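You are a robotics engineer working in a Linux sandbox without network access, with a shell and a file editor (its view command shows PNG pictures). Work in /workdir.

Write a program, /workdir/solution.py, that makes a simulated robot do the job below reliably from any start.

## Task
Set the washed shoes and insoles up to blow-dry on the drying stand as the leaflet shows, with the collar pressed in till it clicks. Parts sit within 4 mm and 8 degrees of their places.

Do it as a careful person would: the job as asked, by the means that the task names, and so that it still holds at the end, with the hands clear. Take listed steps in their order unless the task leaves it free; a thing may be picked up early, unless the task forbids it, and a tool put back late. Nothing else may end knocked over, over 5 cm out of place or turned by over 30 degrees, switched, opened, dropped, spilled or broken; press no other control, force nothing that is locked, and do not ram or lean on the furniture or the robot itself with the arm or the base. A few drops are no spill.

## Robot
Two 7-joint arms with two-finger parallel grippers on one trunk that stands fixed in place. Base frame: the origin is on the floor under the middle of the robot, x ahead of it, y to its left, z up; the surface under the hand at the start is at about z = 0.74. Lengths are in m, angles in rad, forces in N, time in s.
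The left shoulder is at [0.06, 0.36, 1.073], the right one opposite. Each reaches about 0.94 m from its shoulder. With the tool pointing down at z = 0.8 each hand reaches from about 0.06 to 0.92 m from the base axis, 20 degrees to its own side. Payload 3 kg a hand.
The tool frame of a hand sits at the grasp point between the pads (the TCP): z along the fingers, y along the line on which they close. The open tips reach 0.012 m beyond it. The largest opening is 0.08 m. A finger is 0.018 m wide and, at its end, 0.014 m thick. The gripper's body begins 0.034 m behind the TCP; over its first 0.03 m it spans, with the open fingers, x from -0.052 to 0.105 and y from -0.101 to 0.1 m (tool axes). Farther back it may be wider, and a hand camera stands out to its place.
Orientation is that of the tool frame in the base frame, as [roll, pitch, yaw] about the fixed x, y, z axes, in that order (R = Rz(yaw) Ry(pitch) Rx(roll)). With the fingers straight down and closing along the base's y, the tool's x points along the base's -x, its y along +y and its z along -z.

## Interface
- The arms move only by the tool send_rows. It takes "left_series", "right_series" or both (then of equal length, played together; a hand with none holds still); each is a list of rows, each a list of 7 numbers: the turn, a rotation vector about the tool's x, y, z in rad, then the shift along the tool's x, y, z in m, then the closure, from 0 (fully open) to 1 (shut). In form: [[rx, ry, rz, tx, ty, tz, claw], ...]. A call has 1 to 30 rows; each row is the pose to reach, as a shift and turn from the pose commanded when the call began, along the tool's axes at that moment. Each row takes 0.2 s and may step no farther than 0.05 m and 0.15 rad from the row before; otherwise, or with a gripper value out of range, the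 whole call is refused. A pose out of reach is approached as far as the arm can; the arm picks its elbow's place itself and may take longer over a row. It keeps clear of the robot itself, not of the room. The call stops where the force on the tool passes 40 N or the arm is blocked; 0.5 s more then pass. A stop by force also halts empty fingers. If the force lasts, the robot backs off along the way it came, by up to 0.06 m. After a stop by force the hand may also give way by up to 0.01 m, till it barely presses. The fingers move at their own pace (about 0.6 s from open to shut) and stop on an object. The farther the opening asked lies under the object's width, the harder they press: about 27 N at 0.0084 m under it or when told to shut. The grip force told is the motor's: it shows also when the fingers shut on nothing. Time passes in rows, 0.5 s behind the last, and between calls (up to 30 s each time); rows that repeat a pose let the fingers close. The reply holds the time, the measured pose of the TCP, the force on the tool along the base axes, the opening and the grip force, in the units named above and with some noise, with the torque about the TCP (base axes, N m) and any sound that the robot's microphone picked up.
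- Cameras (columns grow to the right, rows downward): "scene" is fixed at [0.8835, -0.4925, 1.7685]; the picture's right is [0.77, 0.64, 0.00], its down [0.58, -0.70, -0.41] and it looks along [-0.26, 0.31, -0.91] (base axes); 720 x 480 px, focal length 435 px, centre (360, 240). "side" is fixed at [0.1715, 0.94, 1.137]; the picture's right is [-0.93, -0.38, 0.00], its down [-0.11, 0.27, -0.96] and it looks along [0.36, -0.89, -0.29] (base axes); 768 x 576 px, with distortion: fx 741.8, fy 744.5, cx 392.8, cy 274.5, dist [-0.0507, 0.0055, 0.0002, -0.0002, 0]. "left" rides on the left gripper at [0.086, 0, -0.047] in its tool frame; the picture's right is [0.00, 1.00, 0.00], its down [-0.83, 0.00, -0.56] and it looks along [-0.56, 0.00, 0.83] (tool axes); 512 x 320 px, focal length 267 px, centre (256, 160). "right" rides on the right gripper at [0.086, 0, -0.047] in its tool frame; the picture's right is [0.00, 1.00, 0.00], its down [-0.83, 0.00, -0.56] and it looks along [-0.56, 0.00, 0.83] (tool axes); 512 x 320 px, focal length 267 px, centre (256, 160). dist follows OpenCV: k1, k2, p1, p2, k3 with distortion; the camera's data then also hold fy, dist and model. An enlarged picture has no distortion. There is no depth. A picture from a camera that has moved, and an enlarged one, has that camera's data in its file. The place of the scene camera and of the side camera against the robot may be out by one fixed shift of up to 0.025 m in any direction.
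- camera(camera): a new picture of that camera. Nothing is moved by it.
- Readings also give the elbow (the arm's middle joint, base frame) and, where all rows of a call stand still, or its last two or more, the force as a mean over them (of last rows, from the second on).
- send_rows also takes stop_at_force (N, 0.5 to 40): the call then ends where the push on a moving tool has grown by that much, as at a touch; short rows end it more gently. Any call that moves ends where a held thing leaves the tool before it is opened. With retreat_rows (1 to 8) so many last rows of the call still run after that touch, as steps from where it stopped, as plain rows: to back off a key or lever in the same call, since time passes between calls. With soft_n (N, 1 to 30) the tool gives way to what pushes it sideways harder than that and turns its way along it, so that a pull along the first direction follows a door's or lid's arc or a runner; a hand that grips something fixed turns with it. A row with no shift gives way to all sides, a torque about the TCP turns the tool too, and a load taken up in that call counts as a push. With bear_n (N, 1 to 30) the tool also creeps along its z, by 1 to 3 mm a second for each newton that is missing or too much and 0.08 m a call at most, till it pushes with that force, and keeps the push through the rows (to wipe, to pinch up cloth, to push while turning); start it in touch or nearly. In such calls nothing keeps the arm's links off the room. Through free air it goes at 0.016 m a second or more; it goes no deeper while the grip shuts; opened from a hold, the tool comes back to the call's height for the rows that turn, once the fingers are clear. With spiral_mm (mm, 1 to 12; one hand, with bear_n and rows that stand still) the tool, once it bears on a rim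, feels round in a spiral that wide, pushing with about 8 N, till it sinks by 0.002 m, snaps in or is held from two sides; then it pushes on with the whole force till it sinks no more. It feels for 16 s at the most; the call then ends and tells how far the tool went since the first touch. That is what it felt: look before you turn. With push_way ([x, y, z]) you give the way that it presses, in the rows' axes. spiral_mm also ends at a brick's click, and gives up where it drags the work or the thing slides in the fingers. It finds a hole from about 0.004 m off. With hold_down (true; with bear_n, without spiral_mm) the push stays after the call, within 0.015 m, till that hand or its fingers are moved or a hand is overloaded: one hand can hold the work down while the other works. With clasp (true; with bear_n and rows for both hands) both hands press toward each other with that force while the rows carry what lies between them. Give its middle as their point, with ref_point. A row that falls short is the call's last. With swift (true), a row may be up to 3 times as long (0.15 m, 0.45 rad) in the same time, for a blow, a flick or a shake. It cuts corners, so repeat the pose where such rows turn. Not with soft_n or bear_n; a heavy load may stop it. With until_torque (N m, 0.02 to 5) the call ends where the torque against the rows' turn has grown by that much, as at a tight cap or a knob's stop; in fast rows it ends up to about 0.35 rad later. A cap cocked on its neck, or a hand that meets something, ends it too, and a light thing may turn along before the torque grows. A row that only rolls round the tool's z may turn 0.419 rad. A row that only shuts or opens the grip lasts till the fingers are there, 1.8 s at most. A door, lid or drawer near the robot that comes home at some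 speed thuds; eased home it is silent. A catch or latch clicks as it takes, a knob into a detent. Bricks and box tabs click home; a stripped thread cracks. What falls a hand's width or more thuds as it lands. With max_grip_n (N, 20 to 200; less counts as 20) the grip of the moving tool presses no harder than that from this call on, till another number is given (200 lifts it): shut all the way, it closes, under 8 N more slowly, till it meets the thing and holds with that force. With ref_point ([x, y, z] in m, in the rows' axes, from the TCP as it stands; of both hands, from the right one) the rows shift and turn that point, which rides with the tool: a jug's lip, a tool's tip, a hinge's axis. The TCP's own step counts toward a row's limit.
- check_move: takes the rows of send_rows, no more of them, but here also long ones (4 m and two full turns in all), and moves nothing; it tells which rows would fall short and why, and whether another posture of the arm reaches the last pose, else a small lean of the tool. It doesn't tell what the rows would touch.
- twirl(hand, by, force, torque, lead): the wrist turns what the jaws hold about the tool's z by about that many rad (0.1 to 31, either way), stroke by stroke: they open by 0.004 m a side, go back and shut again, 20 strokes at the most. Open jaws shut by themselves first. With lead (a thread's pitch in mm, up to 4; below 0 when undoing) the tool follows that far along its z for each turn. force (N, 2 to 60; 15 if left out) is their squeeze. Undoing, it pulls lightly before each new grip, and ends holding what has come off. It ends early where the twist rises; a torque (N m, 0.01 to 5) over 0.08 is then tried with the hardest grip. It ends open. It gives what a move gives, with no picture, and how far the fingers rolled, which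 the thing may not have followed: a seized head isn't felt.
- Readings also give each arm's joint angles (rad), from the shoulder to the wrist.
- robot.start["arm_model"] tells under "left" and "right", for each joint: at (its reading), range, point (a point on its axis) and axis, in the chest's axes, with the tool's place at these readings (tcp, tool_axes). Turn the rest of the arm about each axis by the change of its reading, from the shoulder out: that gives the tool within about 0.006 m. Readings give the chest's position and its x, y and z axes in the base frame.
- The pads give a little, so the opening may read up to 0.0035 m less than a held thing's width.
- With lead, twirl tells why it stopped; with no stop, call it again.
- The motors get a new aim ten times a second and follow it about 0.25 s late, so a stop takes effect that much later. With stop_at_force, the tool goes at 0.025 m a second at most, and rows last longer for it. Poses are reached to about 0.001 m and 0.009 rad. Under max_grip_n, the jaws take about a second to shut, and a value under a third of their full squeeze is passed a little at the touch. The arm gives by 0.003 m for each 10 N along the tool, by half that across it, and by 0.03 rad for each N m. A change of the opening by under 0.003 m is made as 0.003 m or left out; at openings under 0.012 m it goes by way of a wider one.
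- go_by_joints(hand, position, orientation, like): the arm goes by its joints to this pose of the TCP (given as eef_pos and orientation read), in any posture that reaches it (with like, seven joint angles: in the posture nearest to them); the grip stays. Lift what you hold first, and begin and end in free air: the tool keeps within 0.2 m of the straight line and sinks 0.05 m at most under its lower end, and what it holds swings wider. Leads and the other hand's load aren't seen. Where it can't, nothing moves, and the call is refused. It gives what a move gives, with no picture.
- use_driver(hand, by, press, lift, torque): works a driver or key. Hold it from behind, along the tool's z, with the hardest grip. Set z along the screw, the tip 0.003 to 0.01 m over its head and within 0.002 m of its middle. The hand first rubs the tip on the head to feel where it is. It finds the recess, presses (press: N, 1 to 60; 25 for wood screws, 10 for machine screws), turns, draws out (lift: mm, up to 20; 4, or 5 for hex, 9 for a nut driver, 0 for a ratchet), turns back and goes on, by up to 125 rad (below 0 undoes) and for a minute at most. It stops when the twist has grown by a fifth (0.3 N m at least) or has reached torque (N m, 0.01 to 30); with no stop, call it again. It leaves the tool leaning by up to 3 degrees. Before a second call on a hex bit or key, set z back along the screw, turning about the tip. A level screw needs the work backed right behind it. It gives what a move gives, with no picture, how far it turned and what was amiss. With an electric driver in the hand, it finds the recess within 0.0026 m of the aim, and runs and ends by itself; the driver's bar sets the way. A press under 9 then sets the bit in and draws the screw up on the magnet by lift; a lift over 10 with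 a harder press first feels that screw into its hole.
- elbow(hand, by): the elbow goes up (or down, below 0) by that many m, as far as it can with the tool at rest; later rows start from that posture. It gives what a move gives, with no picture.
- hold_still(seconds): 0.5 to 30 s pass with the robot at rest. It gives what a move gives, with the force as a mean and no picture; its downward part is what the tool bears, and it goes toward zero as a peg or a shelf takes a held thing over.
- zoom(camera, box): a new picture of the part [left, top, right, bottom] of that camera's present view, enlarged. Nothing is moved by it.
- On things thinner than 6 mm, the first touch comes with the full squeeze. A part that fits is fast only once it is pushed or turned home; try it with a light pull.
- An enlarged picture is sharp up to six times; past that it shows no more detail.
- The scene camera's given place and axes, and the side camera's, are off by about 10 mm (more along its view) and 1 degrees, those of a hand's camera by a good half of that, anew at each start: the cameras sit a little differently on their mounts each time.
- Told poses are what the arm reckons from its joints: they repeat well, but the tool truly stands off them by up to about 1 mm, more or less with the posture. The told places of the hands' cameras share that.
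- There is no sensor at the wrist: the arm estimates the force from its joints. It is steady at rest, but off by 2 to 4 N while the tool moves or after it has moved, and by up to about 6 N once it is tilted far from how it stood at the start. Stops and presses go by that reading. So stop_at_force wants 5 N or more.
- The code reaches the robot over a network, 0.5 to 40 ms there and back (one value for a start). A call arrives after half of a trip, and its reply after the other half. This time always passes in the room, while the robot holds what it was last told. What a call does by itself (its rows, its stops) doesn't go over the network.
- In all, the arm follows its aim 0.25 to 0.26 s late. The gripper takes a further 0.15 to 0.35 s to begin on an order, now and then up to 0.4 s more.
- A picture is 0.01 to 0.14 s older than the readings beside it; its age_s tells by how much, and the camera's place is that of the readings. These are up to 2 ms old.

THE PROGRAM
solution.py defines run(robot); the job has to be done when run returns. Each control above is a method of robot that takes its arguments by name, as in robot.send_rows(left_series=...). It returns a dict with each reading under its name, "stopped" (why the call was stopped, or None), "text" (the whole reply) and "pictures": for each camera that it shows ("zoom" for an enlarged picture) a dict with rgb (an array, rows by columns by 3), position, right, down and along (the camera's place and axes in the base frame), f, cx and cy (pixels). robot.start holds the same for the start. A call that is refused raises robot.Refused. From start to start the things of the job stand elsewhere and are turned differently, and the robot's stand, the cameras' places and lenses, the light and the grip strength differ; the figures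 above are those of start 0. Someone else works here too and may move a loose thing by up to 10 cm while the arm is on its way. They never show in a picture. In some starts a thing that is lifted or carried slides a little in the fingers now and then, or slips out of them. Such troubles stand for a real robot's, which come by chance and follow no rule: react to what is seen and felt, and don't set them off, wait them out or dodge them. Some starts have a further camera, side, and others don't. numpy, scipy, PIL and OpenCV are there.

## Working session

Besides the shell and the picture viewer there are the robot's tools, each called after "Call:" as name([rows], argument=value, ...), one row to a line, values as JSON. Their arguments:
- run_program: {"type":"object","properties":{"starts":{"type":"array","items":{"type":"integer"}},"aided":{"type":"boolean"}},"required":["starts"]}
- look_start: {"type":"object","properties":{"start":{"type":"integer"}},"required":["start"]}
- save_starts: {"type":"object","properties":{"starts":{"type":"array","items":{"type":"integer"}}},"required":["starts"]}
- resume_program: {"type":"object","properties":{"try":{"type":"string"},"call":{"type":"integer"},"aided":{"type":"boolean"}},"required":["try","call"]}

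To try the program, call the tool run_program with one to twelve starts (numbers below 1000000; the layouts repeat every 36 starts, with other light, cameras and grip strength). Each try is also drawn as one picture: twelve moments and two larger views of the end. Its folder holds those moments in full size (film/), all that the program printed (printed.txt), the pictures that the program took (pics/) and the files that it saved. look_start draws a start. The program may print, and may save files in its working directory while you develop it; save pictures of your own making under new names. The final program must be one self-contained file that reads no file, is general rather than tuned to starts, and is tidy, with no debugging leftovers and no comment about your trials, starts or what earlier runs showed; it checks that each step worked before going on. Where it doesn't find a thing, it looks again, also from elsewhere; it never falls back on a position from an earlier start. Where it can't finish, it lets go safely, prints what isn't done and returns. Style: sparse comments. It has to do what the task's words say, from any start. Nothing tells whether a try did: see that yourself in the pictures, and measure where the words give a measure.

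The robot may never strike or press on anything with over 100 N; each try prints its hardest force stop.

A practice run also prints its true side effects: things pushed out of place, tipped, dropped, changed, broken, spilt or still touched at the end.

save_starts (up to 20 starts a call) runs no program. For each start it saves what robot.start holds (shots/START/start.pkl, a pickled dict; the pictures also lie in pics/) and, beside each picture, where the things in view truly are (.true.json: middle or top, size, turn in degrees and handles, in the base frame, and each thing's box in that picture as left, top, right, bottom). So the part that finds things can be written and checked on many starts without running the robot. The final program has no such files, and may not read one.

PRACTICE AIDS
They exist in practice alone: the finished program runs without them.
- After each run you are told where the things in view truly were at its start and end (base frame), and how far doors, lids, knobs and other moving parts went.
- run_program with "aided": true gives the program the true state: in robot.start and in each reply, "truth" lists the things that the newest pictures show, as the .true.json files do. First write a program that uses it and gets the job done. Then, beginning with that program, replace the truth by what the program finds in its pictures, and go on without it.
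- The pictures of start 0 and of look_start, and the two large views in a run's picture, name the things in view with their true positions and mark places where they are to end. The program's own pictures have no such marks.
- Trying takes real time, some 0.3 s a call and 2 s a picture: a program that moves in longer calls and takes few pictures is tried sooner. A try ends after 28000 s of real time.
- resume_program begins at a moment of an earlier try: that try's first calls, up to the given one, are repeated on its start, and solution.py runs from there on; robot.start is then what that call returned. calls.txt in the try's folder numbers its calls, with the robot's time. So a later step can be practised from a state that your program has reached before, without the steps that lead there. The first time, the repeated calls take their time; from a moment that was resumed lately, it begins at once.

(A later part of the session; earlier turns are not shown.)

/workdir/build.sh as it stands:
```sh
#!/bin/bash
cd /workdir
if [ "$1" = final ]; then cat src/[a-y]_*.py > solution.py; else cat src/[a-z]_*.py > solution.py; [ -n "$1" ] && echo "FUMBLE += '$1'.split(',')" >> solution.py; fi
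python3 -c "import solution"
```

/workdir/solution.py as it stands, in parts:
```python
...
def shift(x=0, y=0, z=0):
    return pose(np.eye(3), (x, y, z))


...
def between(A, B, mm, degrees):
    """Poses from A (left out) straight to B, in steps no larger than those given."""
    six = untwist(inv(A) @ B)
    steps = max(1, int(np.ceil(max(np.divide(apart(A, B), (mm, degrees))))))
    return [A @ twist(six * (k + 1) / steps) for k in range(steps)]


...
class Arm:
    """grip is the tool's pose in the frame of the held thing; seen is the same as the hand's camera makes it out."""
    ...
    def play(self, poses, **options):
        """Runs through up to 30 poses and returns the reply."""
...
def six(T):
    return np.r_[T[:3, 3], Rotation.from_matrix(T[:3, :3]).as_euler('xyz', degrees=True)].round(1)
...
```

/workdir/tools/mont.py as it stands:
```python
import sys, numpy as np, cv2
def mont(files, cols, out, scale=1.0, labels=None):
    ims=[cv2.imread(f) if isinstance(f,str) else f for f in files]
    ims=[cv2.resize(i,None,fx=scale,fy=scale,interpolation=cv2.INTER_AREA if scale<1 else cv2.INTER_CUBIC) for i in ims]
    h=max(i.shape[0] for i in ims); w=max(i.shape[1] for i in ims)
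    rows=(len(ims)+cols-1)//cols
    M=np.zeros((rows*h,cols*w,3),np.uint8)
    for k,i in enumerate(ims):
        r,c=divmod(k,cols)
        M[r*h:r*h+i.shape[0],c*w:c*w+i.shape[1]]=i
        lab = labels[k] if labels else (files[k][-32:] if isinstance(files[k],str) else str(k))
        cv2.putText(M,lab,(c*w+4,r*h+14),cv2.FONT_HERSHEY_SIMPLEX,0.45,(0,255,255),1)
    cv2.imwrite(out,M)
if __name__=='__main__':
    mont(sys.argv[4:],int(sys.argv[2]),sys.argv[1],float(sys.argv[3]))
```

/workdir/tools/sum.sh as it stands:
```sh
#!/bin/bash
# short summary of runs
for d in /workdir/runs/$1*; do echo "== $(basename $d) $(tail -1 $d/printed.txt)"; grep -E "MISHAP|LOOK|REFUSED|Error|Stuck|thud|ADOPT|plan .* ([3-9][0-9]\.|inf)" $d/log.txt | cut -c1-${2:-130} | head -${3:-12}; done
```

```bash
cd /workdir && cat src/e_find.py
```

```text
# ---------------------------------------------------------------- finding things

# Per colour letter: log red/green, log blue/green and log brightness against the grey table, then their spreads.
PALETTE = {'w': (0, 0, 0, 0.025, 0.025, 0.45), 'c': (0.045, -0.05, 0.2, 0.02, 0.025, 0.4),
           'k': (-0.02, 0.01, -1.1, 0.06, 0.05, 0.45), 'n': (-0.08, 0.1, -1, 0.04, 0.04, 0.4),
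           'f': (-0.05, 0.07, -0.3, 0.025, 0.025, 0.3), 't': (-0.19, 0.04, -0.3, 0.05, 0.025, 0.5),
           'b': (-0.22, 0.2, -0.35, 0.05, 0.04, 0.5), 'g': (-0.42, -0.19, -0.7, 0.15, 0.06, 0.4),
           'l': (-0.31, -0.95, -0.45, 0.09, 0.35, 0.5), 'y': (0.28, -1.1, -0.5, 0.06, 0.3, 0.4),
           'o': (0.77, -0.75, -0.75, 0.22, 0.28, 0.6), 'd': (0.24, -0.33, -0.35, 0.05, 0.1, 0.5),
           'p': (0.19, 0.03, 0.15, 0.045, 0.04, 0.5)}
LETTERS = {letter: k for k, letter in enumerate(PALETTE)} | {'m': 0, 'h': 11}
RANDOM = np.random.default_rng(1)


def first(pair):
    return pair[0]


def white_of(views):
    logs = np.log(np.vstack([view.rgb[::4, ::4].reshape(-1, 3) for view in views]) + 4.0)
    return np.median(logs - logs.mean(1, keepdims=True), 0) + np.median(logs)


def colours_of(view):
    """For each colour letter, how much each pixel belongs to it; grey counts for more where it shows edges."""
    if view.colours is None:
        r, g, b = (np.log(cv2.GaussianBlur(view.rgb.astype(np.float32), (0, 0), 0.8) + 4)
                   - view.arm.white.astype(np.float32)).transpose(2, 0, 1)
        features = r - g, b - g, (r + g + b) / 3
        odds = np.array([(1 + sum(((f - m) / s) ** 2 for f, m, s in zip(features, row, row[3:])) / 12) ** -7.5
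                         / np.prod(row[3:]) ** 0.5 for row in PALETTE.values()], np.float32)
        odds /= odds.sum(0) + 1e-3
        slope = np.hypot(*np.gradient(view.smooth.mean(2)))
        busy = np.clip(cv2.GaussianBlur(np.minimum(slope, 0.25), (0, 0), view.f / 120) * 10 - 0.55, 0, 1)
        odds[LETTERS['n']] += odds[2] * np.clip(-2 * features[2] - 2, 0, 0.9)
        grey, square = odds[:3].sum(0), np.ones((int(view.f / 14),) * 2)
        odds[:3] = ((grey - odds[2] * (1 - busy)) * (0.4 + 0.6 * busy),
                    cv2.morphologyEx(np.minimum(1.3 * odds[1] + 0.4 * odds[0], 1) * busy, cv2.MORPH_CLOSE, square),
                    np.maximum(odds[2], grey * np.clip(2 * cv2.morphologyEx(features[2], cv2.MORPH_BLACKHAT, square)
                                                       - 0.3, 0, 1)))
        view.colours = (odds * 255).astype(np.uint8)
    return view.colours


def cover(view, mesh, T):
    """The pixels that the mesh covers, with a small margin."""
    mask = np.zeros(view.rgb.shape[:2], np.uint8)
    corners = apply(T, mesh.triangles)
    pixels = view.project(corners[(apply(inv(view.T), corners)[..., 2] > 10).all(1)])[0]
    for triangle in pixels[(pixels.max(1) > 0).all(1) & (pixels.min(1) < view.size).all(1)]:
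        cv2.fillConvexPoly(mask, triangle.astype(np.int32), 1)
    return cv2.dilate(mask, np.ones((5, 5))) > 0


def table_edges(views):
    """Where the grey top ends at the front and on the left, or None where the views don't tell."""
    def edge(steps, points):
        grey, seen = 0, 0
        for view in views:
            pixels, inside = view.project(points)
            inside &= (pixels[..., 1] < 225) | (abs(pixels[..., 0] - view.centre[0]) < 60)
            grey += (inside * (sample(view.smooth, pixels)[..., 2] ** 2 > 0.5 * np.exp(view.arm.white[2]))
                     * (sample(colours_of(view)[0], pixels) > 70)).sum(1)
            seen += inside.sum(1)
        ends = np.flatnonzero((seen > 10) & (grey < 0.35 * seen))
        return steps[ends[0]] if len(ends) else None

    xs, ys = np.arange(400, 100, -5.0), np.arange(540, 850, 5.0)
    return (edge(xs, np.array([[(x, y, 0) for y in range(100, 560, 8)] for x in xs])),
            edge(ys, np.array([[(x, y, 0) for x in range(400, 1000, 8)] for y in ys])))


class Clues:
    """The colours in some views, as far as the things already known don't account for them."""

    def __init__(self, views, known, table):
        self.views, self.known, self.table = views, [], table
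        self.maps = [np.pad(colours_of(view) / np.float32(127.5) - 1, ((0, 0), (1, 1), (1, 1))) for view in views]
        for view, maps in zip(views, self.maps):
            maps[LETTERS['d'], maps[LETTERS['n']] > -0.3] = 0
            for mesh, T in view.hands:
                maps[:, 1:-1, 1:-1][:, cover(view, mesh, T)] = 0
        for thing in known:
            self.add(thing)

    def add(self, thing):
        self.known.append(thing)
        letters = PALETTE if thing.kind is LEAFLET else {'w', 'c', *thing.mesh.colours}
        own = [LETTERS[letter] for letter in letters]
        for view, maps in zip(self.views, self.maps):
            mask = cover(view, thing.mesh, thing.T)
            values = np.maximum(maps[:, rows + 1, columns + 1], 0)
            values[LETTERS['n']] *= 'k' not in letters or values[LETTERS['k']] == 0
            values[own] = 0
            maps[:, rows + 1, columns + 1] = values
            fringe = np.pad(cv2.dilate(mask.astype(np.uint8), np.ones((9, 9))), 1) > 0
            maps[0, fringe] = np.minimum(maps[0, fringe], 0)

    def agreement(self, kind, poses, unseen=0.15, count=None):
        """How well the colours agree with each pose, from -1 to 1; unseen is the weight of spots that don't show."""
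        spots, normals, letters = (part[:count] for part in kind.marks)
        total, weight = 0, 0.1 * len(spots)
        for view, maps in zip(self.views, self.maps):
            local = (inv(view.T) @ poses).astype(np.float32)
            points = local[:, :3, :3] @ spots.T + local[:, :3, 3:]
            depth = np.maximum(points[:, 2], 40)
            facing = np.maximum(-np.einsum('nik,nik->nk', local[:, :3, :3] @ normals.T, points), 0) * 350 / depth ** 2
            u, v = (np.clip(points[:, k] * view.f / depth + view.centre[k] + 1, 0, view.size[k] + 1).astype(int)
                    for k in (0, 1))
            values = maps[[LETTERS[letter] for letter in letters], v, u] * (points[:, 2] > 40)
            total += (values * np.minimum(facing, 2)).sum(1)
            weight += (np.where(values == 0, unseen, 1) * np.minimum(facing, 2)).sum(1)
        return total / weight

    def guesses(self, kind, cue, turns):
        """Poses on the table that each put a spot of the cue colour on a pixel of that colour."""
        rays = []
        for view, maps in zip(self.views, self.maps):
            pixels = np.argwhere(maps[LETTERS[cue]] > 0.4)[:, ::-1] - 0.5
            ways = np.c_[(pixels - view.centre) / view.f, np.ones(len(pixels))] @ view.T[:3, :3].T
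            ways = -ways[ways[:, 2] < -0.3] / ways[ways[:, 2] < -0.3, 2:]
            rays.append(np.c_[view.T[:3, 3] + ways * view.T[2, 3], -ways])
        rays = np.vstack(rays)
        rays = rays[self.table.holds(rays[:, :3] + 25 * rays[:, 3:]) & (rays[:, 0] > self.table.front + 10)]
        if not len(rays):
            return turns[:0]
        rays = RANDOM.choice(rays, len(turns))
        spots, _, letters = kind.marks
        spots, share = spots[letters == cue], RANDOM.random((len(turns), 1))
        spots = share * RANDOM.choice(spots, len(turns)) + (1 - share) * spots.mean(0)
        spots = np.einsum('nij,nj->ni', turns[:, :3, :3], spots)
        poses = turns.copy()
        poses[:, :3, 3] = rays[:, :3] + rays[:, 3:] * (spots[:, 2:] + turns[:, 2:3, 3]) - spots
        return poses

    def climb(self, kind, poses, free):
        """Improves the most promising poses at random; returns the best ones with their agreement."""
        scores = np.concatenate([self.agreement(kind, poses[k:k + 1000], 0.6, 150) for k in range(0, len(poses), 1000)])
        centre = shift(*kind.mesh.centre)
        freedom = np.array([1, 1, 0.6 * free, free, free, float(kind is not LEAFLET)])
        freedom *= np.repeat([kind.mesh.radius, 1.3], 3)
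        for keep, size in ((70, 0.2), (50, 0.15), (40, 0.1), (30, 0.07), (20, 0.05), (14, 0.03),
                           (14, 0.02)):
            for _ in range(1 + 2 * free):
                best = np.argsort(-scores)
                cells = np.c_[poses[best, :2, 3] / 2 / size / freedom[0], poses[best, :3, 2] / 0.5,
                              poses[best, :3, 0] / 0.5 * (not kind.round)].round()
                best = best[np.sort(np.unique(cells, axis=0, return_index=True)[1])[:keep]]
                steps = RANDOM.normal(size=(len(best), 12, 6)) * size * freedom
                steps[:, 0] = 0
                trials = np.repeat(poses[best, None] @ centre, 12, 1).reshape(-1, 4, 4)
                trials[:, :3, :3] = Rotation.from_rotvec(steps.reshape(-1, 6)[:, 3:]).as_matrix() @ trials[:, :3, :3]
                trials[:, :3, 3] += steps.reshape(-1, 6)[:, :3]
                trials = trials @ inv(centre)
                trials[:, 2, 3] += free * np.maximum(-kind.mesh.lowest(trials), 0)
                results = self.agreement(kind, trials, 0.6, 6000 // keep + 80).reshape(-1, 12)
                poses, scores = trials[results.argmax(1) + 12 * np.arange(len(best))], results.max(1)
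        return poses[np.argsort(-scores)], -np.sort(-scores)

    def best_views(self, thing):
        def worth(view):
            return view.project(apply(thing.T, thing.kind.marks[0]))[1].mean() / length(view.T[:3, 3] - thing.middle)
        return sorted(self.views, key=worth)[-4:]

    def choose(self, kind, poses, free=False):
        """The thing, at one of the poses or near it, that fits best by colour and edges, and how well it does."""
        choice, tried = (-1, None), []
        if len(poses):
            poses, scores = self.climb(kind, poses, free)
            for T in poses[scores > 0.4 * scores[0]]:
                if len(tried) < 6 and all(kind.differ(T, other) for other in tried):
                    tried.append(T)
                    choice = max(choice, self.refine(Thing(kind, T), free), key=first)
        if choice[1]:
            choice = max(choice, *[self.refine(Thing(kind, choice[1].T @ T), free) for T in kind.alike], key=first)
        return choice

    def refine(self, thing, free=False):
        views = self.best_views(thing)
        for reaches in ((9, 6, 4, 3), (4, 2.5, 2, 1.5)):
            found = fit(thing, views, self.known, reaches, LOOSE if free else thing.spread)
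        if any(other.kind is thing.kind and length(other.middle - thing.middle) < 20 for other in self.known):
            return -1, thing
        if not self.table.holds(thing.middle, 10):
            return -1, thing
        return found + self.agreement(thing.kind, thing.T[None])[0], thing

    def search(self, kind, fallen=False):
        """Looks for a thing that rests as it usually does or, if fallen, in any way at all."""
        if fallen:
            turns = np.tile(np.eye(4), (12000, 1, 1))
            downs = RANDOM.choice(kind.mesh.sides, len(turns), p=kind.mesh.side_shares)
            downs = unit(downs + RANDOM.choice([0, 0.1, 0.6], (len(turns), 1)) * RANDOM.normal(size=downs.shape))
            across = unit(np.cross(downs, RANDOM.normal(size=downs.shape)))
            turns[:, :3, :3] = np.stack([across, np.cross(across, downs), -downs], 1)
            turns[:, 2, 3] = RANDOM.choice([0, 0, 0, 12, 42], len(turns)) - kind.mesh.lowest(turns)
        else:
            yaws = [-90] if kind is LEAFLET else range(0, 360, 5)
            turns = RANDOM.choice([turn(z=yaw) @ rest for yaw in yaws for rest in kind.rests], 2500)
        cue = 'w' if fallen and kind is JOINER else kind.cue
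        return self.choose(kind, self.guesses(kind, cue, turns), fallen)

    def racked(self, rack, slots):
        """The insoles that stand in these slots of the rack, each with how well it fits."""
        def attempt(ends):
            pair = [Thing(INSOLE, rack.T @ shift(0, y, 10) @ turn(z=end)) for y, end in zip(slots, ends)]
            for reaches in ((6, 4, 3), (3, 2, 1.5)):
                found = [fit(thing, self.best_views(thing), self.known + [t for t in pair if t is not thing], reaches,
                             (4, 0.5, 0, 0.1, 0, 0.02)) for thing in pair]
            return [(share + self.agreement(INSOLE, thing.T[None])[0], thing) for share, thing in zip(found, pair)]

        return max(map(attempt, itertools.product((0, 180), repeat=len(slots))), key=lambda a: sum(c[0] for c in a))
```

```bash
cd /workdir && tools/sum.sh 029 120 14; cat runs/029_start12/printed.txt
```

```text
== 029_start12 real 684 robot 1153 calls 798 q3 1.86
[112 160s] plan insole 34.5 1 Stop
[369 464s] MISHAP the right arm did not get there: out of reach
[399 509s] ADOPT
[412 537s] MISHAP the dryer does not go down into its place
[415 540s] ADOPT
[428 569s] MISHAP the dryer does not go down into its place
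[431 573s] ADOPT
[447 596s] MISHAP the dryer is not where it was
[469 630s] plan dryer 49.5 3 Stop
[498 672s] plan dryer 35.0 2 Stop
[514 699s] ADOPT
[527 728s] MISHAP the dryer does not go down into its place
[527 728s] plan dryer 30.9 2 InHand
[543 745s] MISHAP the dryer holder is not where it was
== 029_start13 real 440 robot 704 calls 491 q3 0.66
[74 119s] ADOPT
[79 123s] ADOPT
[424 574s] plan dryer 39.8 1 Handover
[446 631s] ADOPT
== 029_start14 real 492 robot 851 calls 615 q3 0.67
[111 170s] MISHAP the shoe is not where it was
[151 230s] ADOPT
[328 452s] MISHAP the spout slipped out of the fingers
[384 532s] plan spout 54.8 1 Handover
[505 698s] plan dryer 42.5 3 Stop
== 029_start15 real 709 robot 1376 calls 884 q3 0.65
[241 356s]   rows {} F [-0.7  0.   0. ] gap 0.0 STOP stopped in row 10 (left hand): the held thing left the tool; the co
[241 356s] MISHAP the insole slipped out of the fingers
[263 390s] plan insole inf 0 []
[263 390s] MISHAP there is no way to bring the insole to its place
[284 424s] plan insole inf 0 []
[284 424s] MISHAP there is no way to bring the insole to its place
[305 461s] plan insole inf 0 []
[305 461s] MISHAP there is no way to bring the insole to its place
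[326 496s] plan insole inf 0 []
[326 496s] MISHAP there is no way to bring the insole to its place
[347 530s] plan insole inf 0 []
[347 530s] MISHAP there is no way to bring the insole to its place
[368 564s] plan insole inf 0 []
[368 564s] MISHAP there is no way to bring the insole to its place
== 029_start16 real 431 robot 728 calls 531 q3 0.60
[187 273s] plan insole 38.5 1 Stop
[244 354s] MISHAP the hand met something on its way to the insole
== 029_start17 real 480 robot 809 calls 582 q3 0.77
[69 118s] ADOPT
[70 121s] MISHAP the left arm did not get there: stopped in row 7 (left hand): the force on the tool passed its limit at
[74 123s] ADOPT
[76 126s] MISHAP the left arm did not get there: stopped in row 3 (left hand): the force on the tool passed its limit at
[80 129s] ADOPT
[96 145s] MISHAP the shoe is not where it was
[307 430s] MISHAP the spout slipped out of the fingers
== 029_start18 real 432 robot 701 calls 533 q3 0.83
[421 541s] plan dryer 45.5 3 Stop
== 029_start19 real 506 robot 868 calls 621 q3 0.65
[117 167s] plan insole 34.9 1 Stop
[163 234s] plan insole inf 0 []
[163 234s] MISHAP there is no way to bring the insole to its place
[535 749s] MISHAP the right arm did not get there: out of reach
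[545 766s] plan dryer 30.4 2 Stop
== 029_start20 real 424 robot 653 calls 488 q3 0.69
[84 126s] MISHAP the shoe is not where it was
== 029_start21 real 994 robot 2048 calls 1313 q3 0.77
[83 127s] MISHAP the shoe is not where it was
[119 181s] MISHAP the shoe slipped out of the fingers
[140 216s] plan shoe 50.2 1 Handover
[153 238s] MISHAP the hand met something on its way to the shoe
[227 367s] plan shoe inf 0 []
[227 367s] MISHAP there is no way to bring the shoe to its place
[587 985s] plan shoe 50.1 1 Handover
[598 1002s] MISHAP the hand met something on its way to the shoe
[693 1174s] plan shoe inf 0 []
[693 1174s] MISHAP there is no way to bring the shoe to its place
[715 1212s] plan shoe 76.2 1 Handover
[754 1279s] ADOPT
[759 1284s] ADOPT
[1032 1636s] MISHAP the cartridge slipped out of the fingers
== 029_start22 real 382 robot 623 calls 474 q3 0.78
[238 310s] ADOPT
== 029_start23 real 449 robot 698 calls 531 q3 0.61
[18 31s] LOOK the right arm did not get there: stopped in row 8 (right hand): the arm was blocked (forearm on something 
[101 152s] ADOPT
[152 214s] MISHAP the insole does not go down into its place
[423 542s] ADOPT
[428 546s] ADOPT
[511 662s] MISHAP the right arm did not get there: stopped in row 8 (right hand): the arm was blocked (forearm on someth
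All parts are in place.
sho 0.7/1/0 sho 1.9/0/0 ins 1.9/0/4 ins 3.4/0/4 joi 1.6/0/3 joi 1.2/0/3 spo 4.1/-1/4 spo 4.3/-3/4 car 0.7/0/0 col 0.7/0/0 dry 1.3/0/1
real 684 robot 1153 calls 798 q3 1.86
```

```bash
cd /workdir && awk -F'[][ ]' '$2>=335 && $2<=470' runs/029_start12/log.txt | grep -vE "base shown|fit stand" | cut -c1-210 | head -90
```

```text
[336 426s] touch: left -0.2
[336 426s] put: left -0.2
[337 428s]   open right 12.8 -> gap 13.3 F [ 0.3  2.  -1.9] q [ 0.32  1.06  0.    1.17  0.    0.92 -1.33]
[340 430s]  fit cartridge 1 q 0.96 [ 778.4 -117.7   18.    -0.    -0.   -85.1] moved 1.0 0.1
[340 430s] placed [ 0.3  1.  -0.   0.   0.  -0.1] [1.  0.1] truth-est [ 1.3 -0.5 -0.3] tilt 0/0
[340 430s] plan collar 12.1 1 Stop
[340 430s] TAKE right collar grasp [ 0.  0. 30.  0.  0.  0.] opening 74 tool [ 728.8 -366.3   30.    -0.     0.    39.6]
[343 435s]  fit collar 1 q 0.96 [ 728.9 -366.7    0.     0.    -0.  -140.4] moved 0.4 0.0
[345 436s]  fit collar 1 q 0.95 [ 728.9 -366.3    0.     0.     0.  -140.4] moved 0.3 0.0
[351 444s]   open right 0 -> gap 55.6 F [ 0.6  1.9 -1.7] q [ 0.15  0.81 -0.17  1.69  0.2   0.66 -0.82]
[352 444s]  grip collar q 0.93 delta [ 0.5 -0.2 -0.6  0.3  0.1  0. ]
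[352 444s] PUT [ 777.4 -117.5   34.    -0.     0.    80. ] tool [ 777.4 -117.5   63.4   -0.     0.    80. ] F [ 0.6  1.9 -1.7]
[357 449s] regrip 0.99 0.99 [-0.   0.   0.1 -0.   0.1  0. ]
[362 453s] regrip 0.99 0.99 [-0.1 -0.   0.1  0.   0.2  0. ]
[366 458s]   rows {'stop_at_force': 7} F [-2.2  1.9 -1.1] gap 0.0556 STOP stopped in row 5 (right hand): FORCE []
[366 458s] touch: left 1.4
[367 460s]   rows {'bear_n': 25} F [-15.2  -3.1  24.7] gap 0.0556 STOP  ['heard: snap']
[367 460s] put: left 0.1
[368 462s]   open right 67.6 -> gap 67.5 F [-2.3  1.5 -0.7] q [ 0.33  1.01 -0.01  1.2   0.02  0.94 -1.07]
[369 464s] MISHAP the right arm did not get there: out of reach
[372 471s]   unwind right None [ 0.92  0.58 -0.48  1.77  0.11  0.74  0.95] -> [ 0.51  0.52 -0.02  1.76 -0.23  0.76  1.17] off 0.5
[376 476s]   unwind right None [-0.14  0.38  0.39  2.29 -0.08  0.11 -0.24] -> [ 0.19  0.35  0.11  2.27  0.4   0.14 -0.61] off 0.6
[380 480s]  fit dryer holder 3 q 0.98 [ 839.2 -239.4    0.     0.     0.  -179.8] moved 1.0 0.0
[380 480s]  fit shoe 2 q 0.82 [717.5  70.7  12.    0.   -0.  -84.2] moved 0.5 0.3
[380 480s]  fit insole 2 q 0.89 [863.9  85.7  12.    3.9  -0.  -85.6] moved 1.7 0.9
[380 480s]  fit insole 2 q 0.77 [660.7  64.2  12.    5.2  -0.  -84.9] moved 2.0 3.5
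[380 480s]  fit insole 2 q 0.86 [660.2  65.9  12.    4.7   0.  -85.2] moved 5.0 0.5
[380 480s]  fit spout 3 q 0.88 [813.2 -12.2  54.5  -0.1  -3.9 -86.1] moved 1.3 0.7
[380 480s]  fit spout 3 q 0.90 [724.9 -19.7  54.1  -0.5  -4.3 -84.6] moved 1.2 0.9
[380 480s]  fit collar 3 q 0.99 [ 777.8 -117.6   34.    -0.     0.    79.9] moved 0.6 0.0
[380 480s] plan dryer 28.1 2 Stop
[380 480s] TAKE right dryer grasp [  0.   0.  65. -90.  90.   0.] opening 69.5 tool [570.5 -87.1  25.3   5.6   5.2 -59.7]
[384 491s]  fit dryer 1 q 0.89 [ 603.4 -143.    19.4   84.8    5.6 -150.5] moved 0.2 0.3
[386 492s]  fit dryer 1 q 0.87 [ 603.4 -143.1   19.4   84.8    5.6 -150.3] moved 0.1 0.1
[392 500s]   open right 0 -> gap 52.2 F [-0.1  0.1 -0.5] q [ 0.62  0.61 -0.11  2.12  0.46  0.34  1.16]
[393 500s]  grip dryer q 0.76 delta [-0.8 -1.1  4.8 -0.3  3.9  0.1]
[393 500s] PUT [ 777.2 -117.4   46.     0.     0.  -175.1] tool [ 778.8 -122.6  112.1    2.    86.1  -82.7] F [-0.1  0.1 -0.5]
[399 509s] regrip 0.73 1.0 [-1.2 -0.1  7.   0.2  8.6  0.5]
[399 509s] ADOPT
[403 512s] TRUTH off travel hair dryer 11.3 [ 737. -133.  158.] -175.0 12
[404 512s] regrip 0.99 1.0 [ 0.1 -0.3  3.8  0.2  4.5  0.4]
[408 517s]   rows {'stop_at_force': 7} F [ 0.7 -2.2 -2.5] gap 0.0522 STOP stopped in row 4 (right hand): FORCE []
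[408 517s] touch: left 26.3
[409 517s] TRUTH off travel hair dryer 11.8 [ 737. -132.  144.] -175.0 12
[409 517s] regrip 0.96 1.0 [ 0.  -0.3  4.   0.2  4.5  0.4]
[410 520s]   rows {'bear_n': 9, 'soft_n': 5} F [-2.1 -3.   7.1] gap 0.0522 STOP  []
[410 520s] bear: left 25.9 off [ 0.2  0.2  0.7 -0.   0.2 -0.1]
[411 536s]   SPIRAL ['the right tool went since the first touch: [-0.0009, -0.0021, -0.0002]']
[411 536s]   rows {'bear_n': 9, 'spiral_mm': 3} F [ 4.1 -0.2 -0.3] gap 0.0518 STOP  []
[411 536s] spiral: left 25.7 off [-0.3 -1.1 -1.2  0.4  0.2 -0.4]
[412 537s] MISHAP the dryer does not go down into its place
[412 537s] plan dryer 27.2 2 InHand
[412 537s] PUT [ 777.2 -117.4   46.     0.     0.   154.9] tool [ 773.3 -128.7  114.8    3.    77.5 -111.9] F [ 0.5 -3.3 -4.5]
[414 540s] TRUTH off travel hair dryer 11.2 [ 736. -109.  181.] 155.0 10
[415 540s] regrip 0.05 1.0 [ 1.2  0.2 -0.2 -0.   3.4  0.2]
[415 540s] ADOPT
[419 544s] TRUTH off travel hair dryer 11.1 [ 734. -110.  156.] 155.0 13
[420 544s] regrip 1.0 1.0 [ 0.1 -0.2  0.7 -0.   1.   0. ]
[424 549s]   rows {'stop_at_force': 7} F [ 0.5 -1.7 -2.8] gap 0.0518 STOP stopped in row 4 (right hand): FORCE []
[424 549s] touch: left 27.0
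[425 549s] TRUTH off travel hair dryer 11.0 [ 735. -109.  144.] 155.0 13
[425 549s] regrip 1.0 1.0 [-0.1 -0.4  0.6 -0.   1.4 -0. ]
[426 552s]   rows {'bear_n': 9, 'soft_n': 5} F [-0.8 -0.9  6.6] gap 0.0518 STOP  []
[426 552s] bear: left 26.8 off [ 0.2  0.2  0.8  0.1  0.4 -0.3]
[427 568s]   SPIRAL ['the right tool went since the first touch: [-0.0004, -0.0029, -0.0001]']
[427 568s]   rows {'bear_n': 9, 'spiral_mm': 3} F [ 0.3 -1.8  2.7] gap 0.0518 STOP  []
[427 568s] spiral: left 26.8 off [-0.5  1.1 -1.6  0.5  0.2 -0.1]
[428 569s] MISHAP the dryer does not go down into its place
[428 569s] plan dryer 28.0 2 InHand
[428 569s] PUT [ 839.2 -239.4   15.     0.     0.   150.2] tool [ 834.2 -250.5   82.5    2.9   74.1 -116.7] F [ 1.7 -2.6 -4.9]
[430 573s] TRUTH off travel hair dryer 11.1 [ 798. -228.  142.] 151.0 11
[431 573s] regrip 0.0 1.0 [-11.3   2.3   3.1   0.3  21.3   0.6]
[431 573s] ADOPT
[435 578s] TRUTH off travel hair dryer 11.8 [ 799. -222.  128.] 150.0 32
[436 578s] regrip 0.97 1.0 [ 0.1  0.1 -0.3 -0.  -0.  -0. ]
[440 583s]   rows {'stop_at_force': 7} F [ 1.3 -1.7 -3.6] gap 0.0518 STOP stopped in row 7 (right hand): FORCE []
[440 583s] touch: left 7.7
[441 583s] TRUTH off travel hair dryer 11.9 [ 799. -223.  103.] 151.0 34
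[441 583s] regrip 0.96 1.0 [-0.   0.2 -0.6 -0.  -0.2 -0. ]
[442 586s]   rows {'bear_n': 9, 'soft_n': 5} F [2.1 1.3 5.9] gap 0.0518 STOP  []
[442 586s] bear: left 5.8 off [ 1.  -0.   1.3 -0.2  0.  -0.3]
[443 592s]   SPIRAL ['the right tool went since the first touch: [-0.002, -0.009, -0.0303]', 'stopped in row 8 (right hand): it sank and bears again, or is held from two sides; the commanded pose is now the mea
[443 592s]   rows {'bear_n': 9, 'spiral_mm': 3} F [-1.1 -3.  -3.9] gap 0.0518 STOP stopped in row 8 (right hand): it sank and bears again, or is held from two sides; the commanded pose is now the measured one [
[443 592s] spiral: left -24.4 off [-4.4  2.5 -5.7  2.  -9.1 -0.5]
[443 592s] put: left -24.4
[444 594s]   open right 63.8 -> gap 63.7 F [-0.8 -1.7  0.8] q [ 0.07  0.97 -0.02  1.36  1.15  0.72  1.24]
[446 596s] TRUTH off travel hair dryer 23.1 [ 805. -226.   55.] 150.0 86
[446 596s]  fit dryer holder 1 q 0.66 [ 838.6 -239.9    0.     0.     0.  -179.8] moved 0.8 0.0
[447 596s]  fit dryer 1 q 0.35 [ 837.8 -242.4    7.6    0.     1.8  146.7] moved 3.3 3.5
[447 596s] MISHAP the dryer is not where it was
```

```bash
cd /workdir && ls runs/029_start12 | grep dryer | tr '\n' ' '; ./py tools/mont.py tmp/m.jpg 3 0.6 runs/029_start12/fit_{386,393,399,404,415,431}_dryer.jpg; cat runs/029_start12/calls.txt | sed -n '368,371p' | cut -c1-400
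```

```text
fit_384_dryer.jpg fit_386_dryer.jpg fit_393_dryer.jpg fit_399_dryer.jpg fit_404_dryer.jpg fit_409_dryer.jpg fit_415_dryer.jpg fit_420_dryer.jpg fit_425_dryer.jpg fit_431_dryer.jpg fit_436_dryer.jpg fit_441_dryer.jpg fit_446_dryer.jpg fit_447_dryer.jpg fit_471_dryer.jpg fit_473_dryer.jpg fit_480_dryer.jpg fit_486_dryer.jpg fit_490_dryer.jpg fit_495_dryer.jpg fit_498_dryer.jpg fit_502_dryer.jpg fit_504_dryer.jpg fit_508_dryer.jpg fit_514_dryer.jpg fit_519_dryer.jpg fit_524_dryer.jpg fit_530_dryer.jpg fit_535_dryer.jpg fit_540_dryer.jpg fit_543_dryer.jpg fit_582_dryer.jpg fit_584_dryer.jpg fit_591_dryer.jpg fit_596_dryer.jpg fit_601_dryer.jpg fit_606_dryer.jpg fit_613_dryer.jpg fit_618_dryer.jpg fit_625_dryer.jpg fit_626_dryer.jpg fit_675_dryer.jpg fit_677_dryer.jpg fit_684_dryer.jpg fit_689_dryer.jpg fit_694_dryer.jpg fit_700_dryer.jpg fit_714_dryer.jpg fit_719_dryer.jpg fit_724_dryer.jpg fit_730_dryer.jpg fit_735_dryer.jpg fit_744_dryer.jpg fit_761_dryer.jpg fit_763_dryer.jpg fit_765_dryer.jpg fit_772_dryer.jpg fit_776_dryer.jpg fit_785_dryer.jpg 368 462.1 s send_rows
369 464.3 s send_rows
370 467.3 s send_rows
371 469.6 s send_rows
```

View /workdir/tmp/m.jpg

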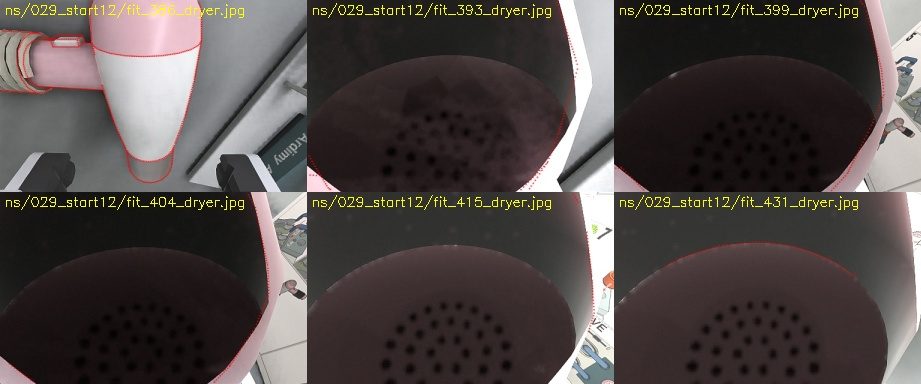

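```bash
cd /workdir && awk -F'[][ ]' '$2>=55 && $2<=100' runs/029_start17/log.txt | grep -vE "base shown|fit stand|unwind" | cut -c1-190 | head -60; ls runs/029_start17 | grep shoe | head -12 | tr '\n' ' '
```

```text
[55 102s]  fit shoe 1 q 0.99 [335.5  64.3  -0.    0.    0.  -79.6] moved 0.6 0.1
[57 103s]  fit shoe 1 q 0.99 [335.4  64.8  -0.   -0.    0.  -79.3] moved 0.5 0.2
[63 111s]   open left 0 -> gap 51.8 F [ 0.6 -0.8  1.1] q [ 0.74  0.31  0.07  2.64 -0.13  0.19 -0.45]
[64 111s]  grip shoe q 0.95 delta [ 1.   0.1  0.7 -0.4  0.6 -0.1]
[64 111s] PUT [656.2  75.5  12.   -0.   -0.  -93.4] tool [655.4  61.5  51.5  -0.   -0.  -93.4] F [ 0.6 -0.8  1.1]
[68 118s] TRUTH off washed green shoe 36.8 [656.  63.  47.] -94.0 1
[69 118s] regrip 0.19 0.88 [ -5.1  -1.6   5.8  -1.7 -15.8   1.7]
[69 118s] ADOPT
[70 121s]   rows {} F [-1.9  0.   3. ] gap 0.0459 STOP stopped in row 7 (left hand): the force on the tool passed its limit at 40 N (the readings are from after the stop); the commanded pose
[70 121s] MISHAP the left arm did not get there: stopped in row 7 (left hand): the force on the tool passed its limit at 40 N (the readings are from after the stop); the commanded pose is no
[70 121s] plan shoe 16.2 1 InHand
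[70 121s] PUT [655.8  75.1  12.    0.   -0.  -93.3] tool [656.9  64.4  58.4  -1.3  15.8 -92. ] F [-1.9  0.   3. ]
[73 123s] TRUTH off washed green shoe 29.1 [657.  72.  52.] -93.0 1
[74 123s] regrip 0.61 0.9 [-2.7  2.6  6.9 -0.  -8.7 -0.6]
[74 123s] ADOPT
[76 126s]   rows {} F [-1.1  0.5  0.3] gap 0.0459 STOP stopped in row 3 (left hand): the force on the tool passed its limit at 42 N (the readings are from after the stop); the commanded pose
[76 126s] MISHAP the left arm did not get there: stopped in row 3 (left hand): the force on the tool passed its limit at 42 N (the readings are from after the stop); the commanded pose is no
[76 126s] plan shoe 20.0 1 InHand
[76 126s] PUT [656.1  75.2  12.    0.   -0.  -93.4] tool [654.7  64.2  65.9  -1.7  24.5 -93. ] F [-1.1  0.5  0.3]
[79 129s] TRUTH off washed green shoe 21.6 [656.  74.  59.] -93.0 0
[80 129s] regrip 0.59 0.98 [-9.5 -0.4 18.3  0.6 -1.7  0.5]
[80 129s] ADOPT
[85 132s] regrip 0.99 0.99 [-1.8 -0.1  0.2 -0.2  1.1 -0.1]
[89 137s]   rows {'stop_at_force': 7} F [1.  0.6 0.7] gap 0.0459 STOP stopped in row 3 (left hand): FORCE []
[89 137s] touch: left 2.7
[89 137s] put: left 2.7
[90 139s]   open left 57.9 -> gap 57.8 F [0.2 0.4 0.6] q [ 0.66  0.81 -0.13  1.49 -0.33  1.12 -0.87]
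[93 141s]  fit shoe 1 q 0.94 [656.8  75.1  12.    0.   -0.  -93.2] moved 0.8 0.1
[93 141s] placed [ 0.2  0.7 -0.  -0.   0.   0.1] [0.8 0.1] truth-est [-0.4  0.2  0.5] tilt 0/0
[93 141s] plan shoe 15.7 1 Stop
[93 141s] TAKE left shoe grasp [14.  0. 40.  0.  0.  0.] opening 71.5 tool [ 645.5  299.4   40.    -0.     0.  -117.2]
[96 145s] TRUTH off washed green shoe 80.5 [615. 383.  34.] -121.0 0
[96 145s]  fit shoe 1 q 0.19 [ 650.6  310.8    0.    -0.     0.  -116.5] moved 1.7 0.7
[96 145s] MISHAP the shoe is not where it was
fit_055_shoe.jpg fit_057_shoe.jpg fit_064_shoe.jpg fit_069_shoe.jpg fit_074_shoe.jpg fit_080_shoe.jpg fit_085_shoe.jpg fit_093_shoe.jpg fit_096_shoe.jpg fit_119_shoe.jpg fit_121_shoe.jpg fit_128_shoe.jpg 
```

```bash
cd /workdir && grep -h -B1 ADOPT runs/02[5-9]*/log.txt runs/03*/log.txt | grep regrip | cut -c1-100 | head -50; grep -h regrip runs/029*/log.txt | awk '{print $4}' | sort -n | awk '{a[NR]=$1} END {print NR, a[int(NR*0.02)], a[int(NR*0.05)], a[int(NR*0.1)], a[int(NR*0.25)], a[int(NR*0.5)]}'
```

```text
[79 151s] regrip 0.67 0.96 [ 2.1  0.5 10.8 -0.5 12.  -0. ]
[84 156s] regrip 0.79 0.93 [-5.  -0.5  0.7  0.6 -1.  -0.3]
[385 763s] regrip 0.76 0.97 [-0.1 -0.1 -1.1 -0.3  5.5 -0.4]
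[217 309s] regrip 0.88 0.98 [ 0.1 -0.  -0.9 -0.1  5.2  0.4]
[70 116s] regrip 0.53 0.97 [ 1.7  0.6  2.3 -0.1 -1.7 -0.2]
[128 198s] regrip 0.86 0.98 [-1.  -0.   3.9  0.2  5.2  0. ]
[271 399s] regrip 0.57 0.71 [ 0.2 -0.4  0.8  0.9 11.6  0.2]
[402 587s] regrip 0.71 0.86 [  2.6   0.   -1.    0.  -13.   -0. ]
[399 509s] regrip 0.73 1.0 [-1.2 -0.1  7.   0.2  8.6  0.5]
[415 540s] regrip 0.05 1.0 [ 1.2  0.2 -0.2 -0.   3.4  0.2]
[431 573s] regrip 0.0 1.0 [-11.3   2.3   3.1   0.3  21.3   0.6]
[514 699s] regrip 0.83 0.97 [-17.    1.5  -9.5  -0.1   3.8   0.2]
[596 825s] regrip 0.83 0.93 [-0.2 -0.3  4.2  0.3  5.1  0.2]
[601 829s] regrip 0.85 1.0 [-0.2 -0.2  3.6  0.2  4.5  0.3]
[613 859s] regrip 0.0 0.95 [-13.6   1.8   1.6   0.3  20.7   0.5]
[689 980s] regrip 0.73 0.96 [-0.5 -0.3  1.   0.9 -3.3  1.4]
[714 1025s] regrip 0.28 0.96 [ 0.2 -0.6  1.9 -3.1  0.8  1.1]
[724 1033s] regrip 0.79 0.98 [-0.2 -0.1  0.1 -0.2  1.1  0.1]
[730 1055s] regrip 0.36 0.96 [ 0.1 -0.3  0.6 -2.3  0.1  0.9]
[74 119s] regrip 0.46 0.99 [ 0.7 -0.8 10.9 -0.3 -2.6  0.4]
[79 123s] regrip 0.76 0.98 [ 1.6 -0.4 -0.4 -0.2 -3.2  0.3]
[446 631s] regrip 0.76 0.98 [-2.1  0.   2.8 -0.  21.9 -0.1]
[151 230s] regrip 0.69 1.0 [ 4.7 -0.   4.   0.2 -5.2  0.1]
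[69 118s] regrip 0.19 0.88 [ -5.1  -1.6   5.8  -1.7 -15.8   1.7]
[74 123s] regrip 0.61 0.9 [-2.7  2.6  6.9 -0.  -8.7 -0.6]
[80 129s] regrip 0.59 0.98 [-9.5 -0.4 18.3  0.6 -1.7  0.5]
[754 1279s] regrip 0.28 0.71 [  2.   -2.4 -13.2  -0.7 -24.2  -0.3]
[759 1284s] regrip 0.44 0.95 [-6.8 -0.3 14.4  0.5 -1.5 -0.5]
[238 310s] regrip 0.84 0.94 [ 0.5  0.  -0.3 -0.6  2.2 -0. ]
[101 152s] regrip 0.41 0.91 [-4.3  0.2  1.9 -0.6  3.8  0.1]
[423 542s] regrip 0.45 0.67 [ 1.4 -0.2  2.2 -0.9  2.3 -0.2]
[428 546s] regrip 0.67 0.82 [ 1.3  0.6 -3.1  0.  -5.6 -1.1]
280 0.28 0.67 0.81 0.85 0.93grep: runs/03*/log.txt: No such file or directory
```

```bash
cd /workdir && cp -r src bak/src6 && ./build.sh && cat >> solution.py <<'EOF'

def run(robot):
    arm = Arm(robot, 'right'); arm.partner = Arm(robot, 'left'); arm.opening = 67.6
    print(six(arm.T), arm.joints)
    T = arm.T @ shift(z=-85)
    r = arm.play(between(arm.T, T, 12, 6))
    print(six(arm.T), six(T), arm.joints); print(r['text'][:600])
EOF
awk -F'[][ ]' '$2>=527 && $2<=545' runs/029_start19/log.txt | grep -vE "base shown|fit stand" | cut -c1-210 | head -20
```

```text
[528 737s] regrip 0.98 0.98 [-0.  -0.   0.1  0.1  0.2  0. ]
[532 742s]   rows {'stop_at_force': 7} F [ 0.2  0.5 -0.3] gap 0.0538 STOP stopped in row 4 (right hand): FORCE []
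[532 742s] touch: left 1.2
[533 744s]   rows {'bear_n': 25} F [-12.5  -5.6  25.1] gap 0.0538 STOP  ['heard: snap']
[533 744s] put: left 0.1
[534 747s]   open right 65.8 -> gap 65.8 F [-0.3 -0.2 -1. ] q [ 0.21  1.04  0.22  1.16 -0.23  0.97 -0.81]
[535 749s] MISHAP the right arm did not get there: out of reach
[543 763s]   unwind right None [-0.26  0.55  0.49  1.94 -0.02  0.51 -0.87] -> [ 0.15  0.5   0.06  1.92  0.39  0.55 -1.13] off 0.4
[545 766s]  fit dryer holder 2 q 0.95 [ 836.2 -290.2   -0.    -0.     0.  -180. ] moved 1.9 0.2
[545 766s]  fit shoe 2 q 0.90 [577.4 -75.7  12.   -0.   -0.  -17.3] moved 1.5 0.2
[545 766s]  fit spout 3 q 0.85 [ 663.1 -103.9   53.5   -0.3   -4.1  -17.8] moved 0.6 0.4
[545 766s]  fit spout 3 q 0.92 [689.1 -20.   53.4   0.6  -4.1 -16.4] moved 0.6 0.8
[545 766s]  fit collar 3 q 0.96 [772.9 -92.4  34.   -0.    0.   72.6] moved 0.5 0.0
[545 766s] plan dryer 30.4 2 Stop
[545 766s] TAKE right dryer grasp [  0.   0.  65. 100.  90.   0.] opening 69.5 tool [ 711.1 -346.7   26.1    3.6    5.3   31.1]
```

Call:
resume_program(try="029_start12", call=368)

```text
start 12: the program ran to its end; ended at 464 s after 1 calls; force stops 0; side effects: none; picture: runs/032_start12/film.png
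truly, at the start (base frame, m): drying stand middle [0.765, 0.013, 0.761], turned -85.0 degrees; washed green shoe middle [0.459, 0.228, 0.774], turned -28.0 degrees; washed insole middle [0.814, 0.31, 0.782], turned -90.0 degrees; pipe joiner middle [0.574, 0.115, 0.771], turned -91.0 degrees; air spout middle [0.592, -0.325, 0.768], turned -48.0 degrees; washed green shoe middle [0.643, 0.312, 0.774], turned -89.0 degrees; washed insole middle [0.854, 0.309, 0.782], turned -90.0 degrees; pipe joiner middle [0.63, -0.233, 0.771], turned 101.0 degrees; air spout middle [0.487, -0.419, 0.768], turned -57.0 degrees; scent cartridge middle [0.749, -0.208, 0.751], turned -77.0 degrees; travel hair dryer middle [0.532, -0.104, 0.761], turned -150.0 degrees; dryer collar middle [0.728, -0.367, 0.76], turned 41.0 degrees; wooden insole holder middle [0.835, 0.31, 0.76], turned -90.0 degrees; wooden dryer holder middle [0.838, -0.24, 0.758], turned -90.0 degrees
truly, at the end (base frame, m): drying stand middle [0.765, 0.013, 0.761], turned -85.0 degrees; washed green shoe middle [0.805, 0.078, 0.786], turned -85.0 degrees; washed insole middle [0.86, 0.084, 0.784], turned -85.0 degrees; pipe joiner middle [0.815, -0.05, 0.789], turned -110.0 degrees; air spout middle [0.812, -0.011, 0.822], turned -86.0 degrees; washed green shoe middle [0.717, 0.069, 0.786], turned -84.0 degrees; washed insole middle [0.657, 0.064, 0.784], turned -85.0 degrees; pipe joiner middle [0.728, -0.057, 0.789], turned 106.0 degrees; air spout middle [0.725, -0.018, 0.822], turned -85.0 degrees; scent cartridge middle [0.778, -0.119, 0.769], turned -85.0 degrees; travel hair dryer middle [0.532, -0.104, 0.761], turned -150.0 degrees; dryer collar middle [0.777, -0.118, 0.794], turned 81.0 degrees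; wooden dryer holder middle [0.838, -0.24, 0.758], turned -90.0 degrees; leaflet middle [1.011, -0.048, 0.873], turned -88.0 degrees; wooden insole holder middle [0.831, 0.31, 0.76], turned -91.0 degrees
[ 777.2 -117.3   63.5  179.9    0.1 -100.4] [ 0.33  1.01 -0.01  1.2   0.02  0.94 -1.07]
[ 777.5 -118.   133.6  179.9    0.1 -100.4] [ 777.3 -117.5  148.5  179.9    0.1 -100.4] [ 0.33  0.89 -0.01  1.22  0.01  1.03 -1.07]
time: 464.2
left_eef_pos: [0.42, 0.5002, 1.12]
left_orientation: [-3.14, 0.0, 1.573]
left_contact_force: [0.6, -0.8, 2.6]
left_ft_torque: [-0.02, 0.16, 0.01]
left_finger_gap: 0.0105
left_grip_force: 0.1
left_joint angles: [-0.042, -0.559, -0.284, 2.466, -0.159, 1.22, -1.799]
left_elbow: [-0.0409, 0.3789, 1.3831]
right_eef_pos: [0.7775, -0.118, 0.8736]
right_orientation: [3.14, 0.002, -1.753]
right_contact_force: [-0.2, 2.1, -2.4]
right_ft_torque: [-0.48, 0.31, 0.03]
right_finger_gap: 0.0675
right_grip_force: 0.1
right_joint angles: [0.33, 0.89, -0.007, 1.222, 0.009, 1.03, -1.07]
right_elbow: [
```

```bash
cd /workdir && ./build.sh && cat >> solution.py <<'EOF'

def run(robot):
    arm = Arm(robot, 'right'); arm.partner = Arm(robot, 'left'); arm.opening = 0
    def show(r, tag):
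        print(tag, six(arm.T), arm.force, arm.gap, r['stopped'], [l for l in r['text'].split('\n') if not l.startswith(('left', 'right', 'time', 'chest', 'truth'))])
    print(six(arm.T), arm.force)
    show(arm.play([arm.T] * 8, bear_n=25, push_way=[0, 0, 1]), 'bear')
    arm.opening = 67.6
    show(arm.play([arm.T] * 3), 'open')
    for k in range(4):
        show(arm.play(between(arm.T, arm.T @ shift(z=-20), 12, 6)), 'up')
EOF
```

```text
(no output)
```

Call:
resume_program(try="029_start12", call=366)

```text
start 12: the program ran to its end; ended at 466 s after 6 calls; force stops 0; side effects: none; picture: runs/033_start12/film.png
truly, at the start (base frame, m): drying stand middle [0.765, 0.013, 0.761], turned -85.0 degrees; washed green shoe middle [0.459, 0.228, 0.774], turned -28.0 degrees; washed insole middle [0.814, 0.31, 0.782], turned -90.0 degrees; pipe joiner middle [0.574, 0.115, 0.771], turned -91.0 degrees; air spout middle [0.592, -0.325, 0.768], turned -48.0 degrees; washed green shoe middle [0.643, 0.312, 0.774], turned -89.0 degrees; washed insole middle [0.854, 0.309, 0.782], turned -90.0 degrees; pipe joiner middle [0.63, -0.233, 0.771], turned 101.0 degrees; air spout middle [0.487, -0.419, 0.768], turned -57.0 degrees; scent cartridge middle [0.749, -0.208, 0.751], turned -77.0 degrees; travel hair dryer middle [0.532, -0.104, 0.761], turned -150.0 degrees; dryer collar middle [0.728, -0.367, 0.76], turned 41.0 degrees; wooden insole holder middle [0.835, 0.31, 0.76], turned -90.0 degrees; wooden dryer holder middle [0.838, -0.24, 0.758], turned -90.0 degrees
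truly, at the end (base frame, m): drying stand middle [0.765, 0.013, 0.761], turned -85.0 degrees; washed green shoe middle [0.805, 0.078, 0.786], turned -85.0 degrees; washed insole middle [0.86, 0.084, 0.784], turned -85.0 degrees; pipe joiner middle [0.815, -0.05, 0.789], turned -110.0 degrees; air spout middle [0.812, -0.011, 0.822], turned -86.0 degrees; washed green shoe middle [0.717, 0.069, 0.786], turned -84.0 degrees; washed insole middle [0.657, 0.064, 0.784], turned -85.0 degrees; pipe joiner middle [0.728, -0.057, 0.789], turned 106.0 degrees; air spout middle [0.725, -0.018, 0.822], turned -85.0 degrees; scent cartridge middle [0.778, -0.119, 0.769], turned -85.0 degrees; travel hair dryer middle [0.532, -0.104, 0.761], turned -150.0 degrees; dryer collar middle [0.777, -0.118, 0.794], turned 81.0 degrees; wooden dryer holder middle [0.838, -0.24, 0.758], turned -90.0 degrees; leaflet middle [1.011, -0.048, 0.873], turned -88.0 degrees; wooden insole holder middle [0.831, 0.31, 0.76], turned -91.0 degrees
[ 777.5 -117.8   65.  -179.9    0.1 -100.4] [-2.2  1.9 -1.1]
bear [ 777.4 -117.4   63.5  179.9    0.1 -100.4] [-15.5  -2.9  24.5] 55.599999999999994 None ['heard: snap']
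open [ 777.3 -117.4   63.5  179.9    0.1 -100.4] [-2.6  1.5 -1.1] 67.5 None []
up [ 777.  -118.3   67.6  179.8    0.1 -100.4] [-1.2  2.  -2.6] 67.5 None []
up [ 777.4 -118.1   88.3  179.9    0.2 -100.4] [-1.   1.9 -2.2] 67.5 None []
up [ 777.9 -118.5  107.9  179.9    0.1 -100.4] [-2.2  0.8 -1.9] 67.5 None []
up [ 777.4 -118.4  128.6  179.9    0.2 -100.4] [-1.9  0.9 -2. ] 67.5 None []
```

```bash
cd /workdir && grep -h "'bear_n': 25" runs/029*/log.txt | cut -c1-100; ./build.sh && cat >> solution.py <<'EOF'

def run(robot):
    arm = Arm(robot, 'right'); arm.partner = Arm(robot, 'left'); arm.opening = 0
    def show(r, tag):
        print(tag, six(arm.T), arm.force, arm.gap, r['time'], r['right_ft_torque'], r['stopped'], [l for l in r['text'].split('\n') if not l.startswith(('left', 'right', 'time', 'chest', 'truth'))])
    print(six(arm.T), arm.force)
    show(arm.play([arm.T] * 8, bear_n=25, push_way=[0, 0, 1]), 'bear')
    show(arm.play([arm.T] * 5), 'still')
    arm.opening = 67.6
    show(arm.play([arm.T] * 3), 'open')
    show(arm.play([arm.T] * 5), 'still')
    show(arm.play([arm.T @ shift(z=3)] * 3), 'down')
    for k in range(6):
        show(arm.play([arm.T @ shift(z=-5)] * 2), 'up')
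EOF
```

```text
[367 460s]   rows {'bear_n': 25} F [-15.2  -3.1  24.7] gap 0.0556 STOP  ['heard: snap']
[420 570s]   rows {'bear_n': 25} F [-10.4   4.9  24.7] gap 0.055 STOP  ['heard: snap']
[501 693s]   rows {'bear_n': 25} F [-9.5 -3.8 24.5] gap 0.0538 STOP  ['heard: snap']
[447 604s]   rows {'bear_n': 25} F [-7.6 -4.8 25.2] gap 0.0541 STOP  ['heard: snap']
[458 630s]   rows {'bear_n': 25} F [-9.1 -5.2 25.3] gap 0.0554 STOP  ['heard: snap']
[417 537s]   rows {'bear_n': 25} F [-9.1 -3.6 22.7] gap 0.0555 STOP  ['heard: snap']
[533 744s]   rows {'bear_n': 25} F [-12.5  -5.6  25.1] gap 0.0538 STOP  ['heard: snap']
[418 563s]   rows {'bear_n': 25} F [-10.8  -3.7  24.7] gap 0.0538 STOP  ['heard: snap']
[1126 1772s]   rows {'bear_n': 25} F [-10.5  -5.8  24.4] gap 0.0546 STOP  ['heard: snap']
[389 504s]   rows {'bear_n': 25} F [-8.3 -5.7 26. ] gap 0.0543 STOP  ['heard: snap']
[402 515s]   rows {'bear_n': 25} F [-11.3  -5.8  24.7] gap 0.0554 STOP  ['heard: snap']
```

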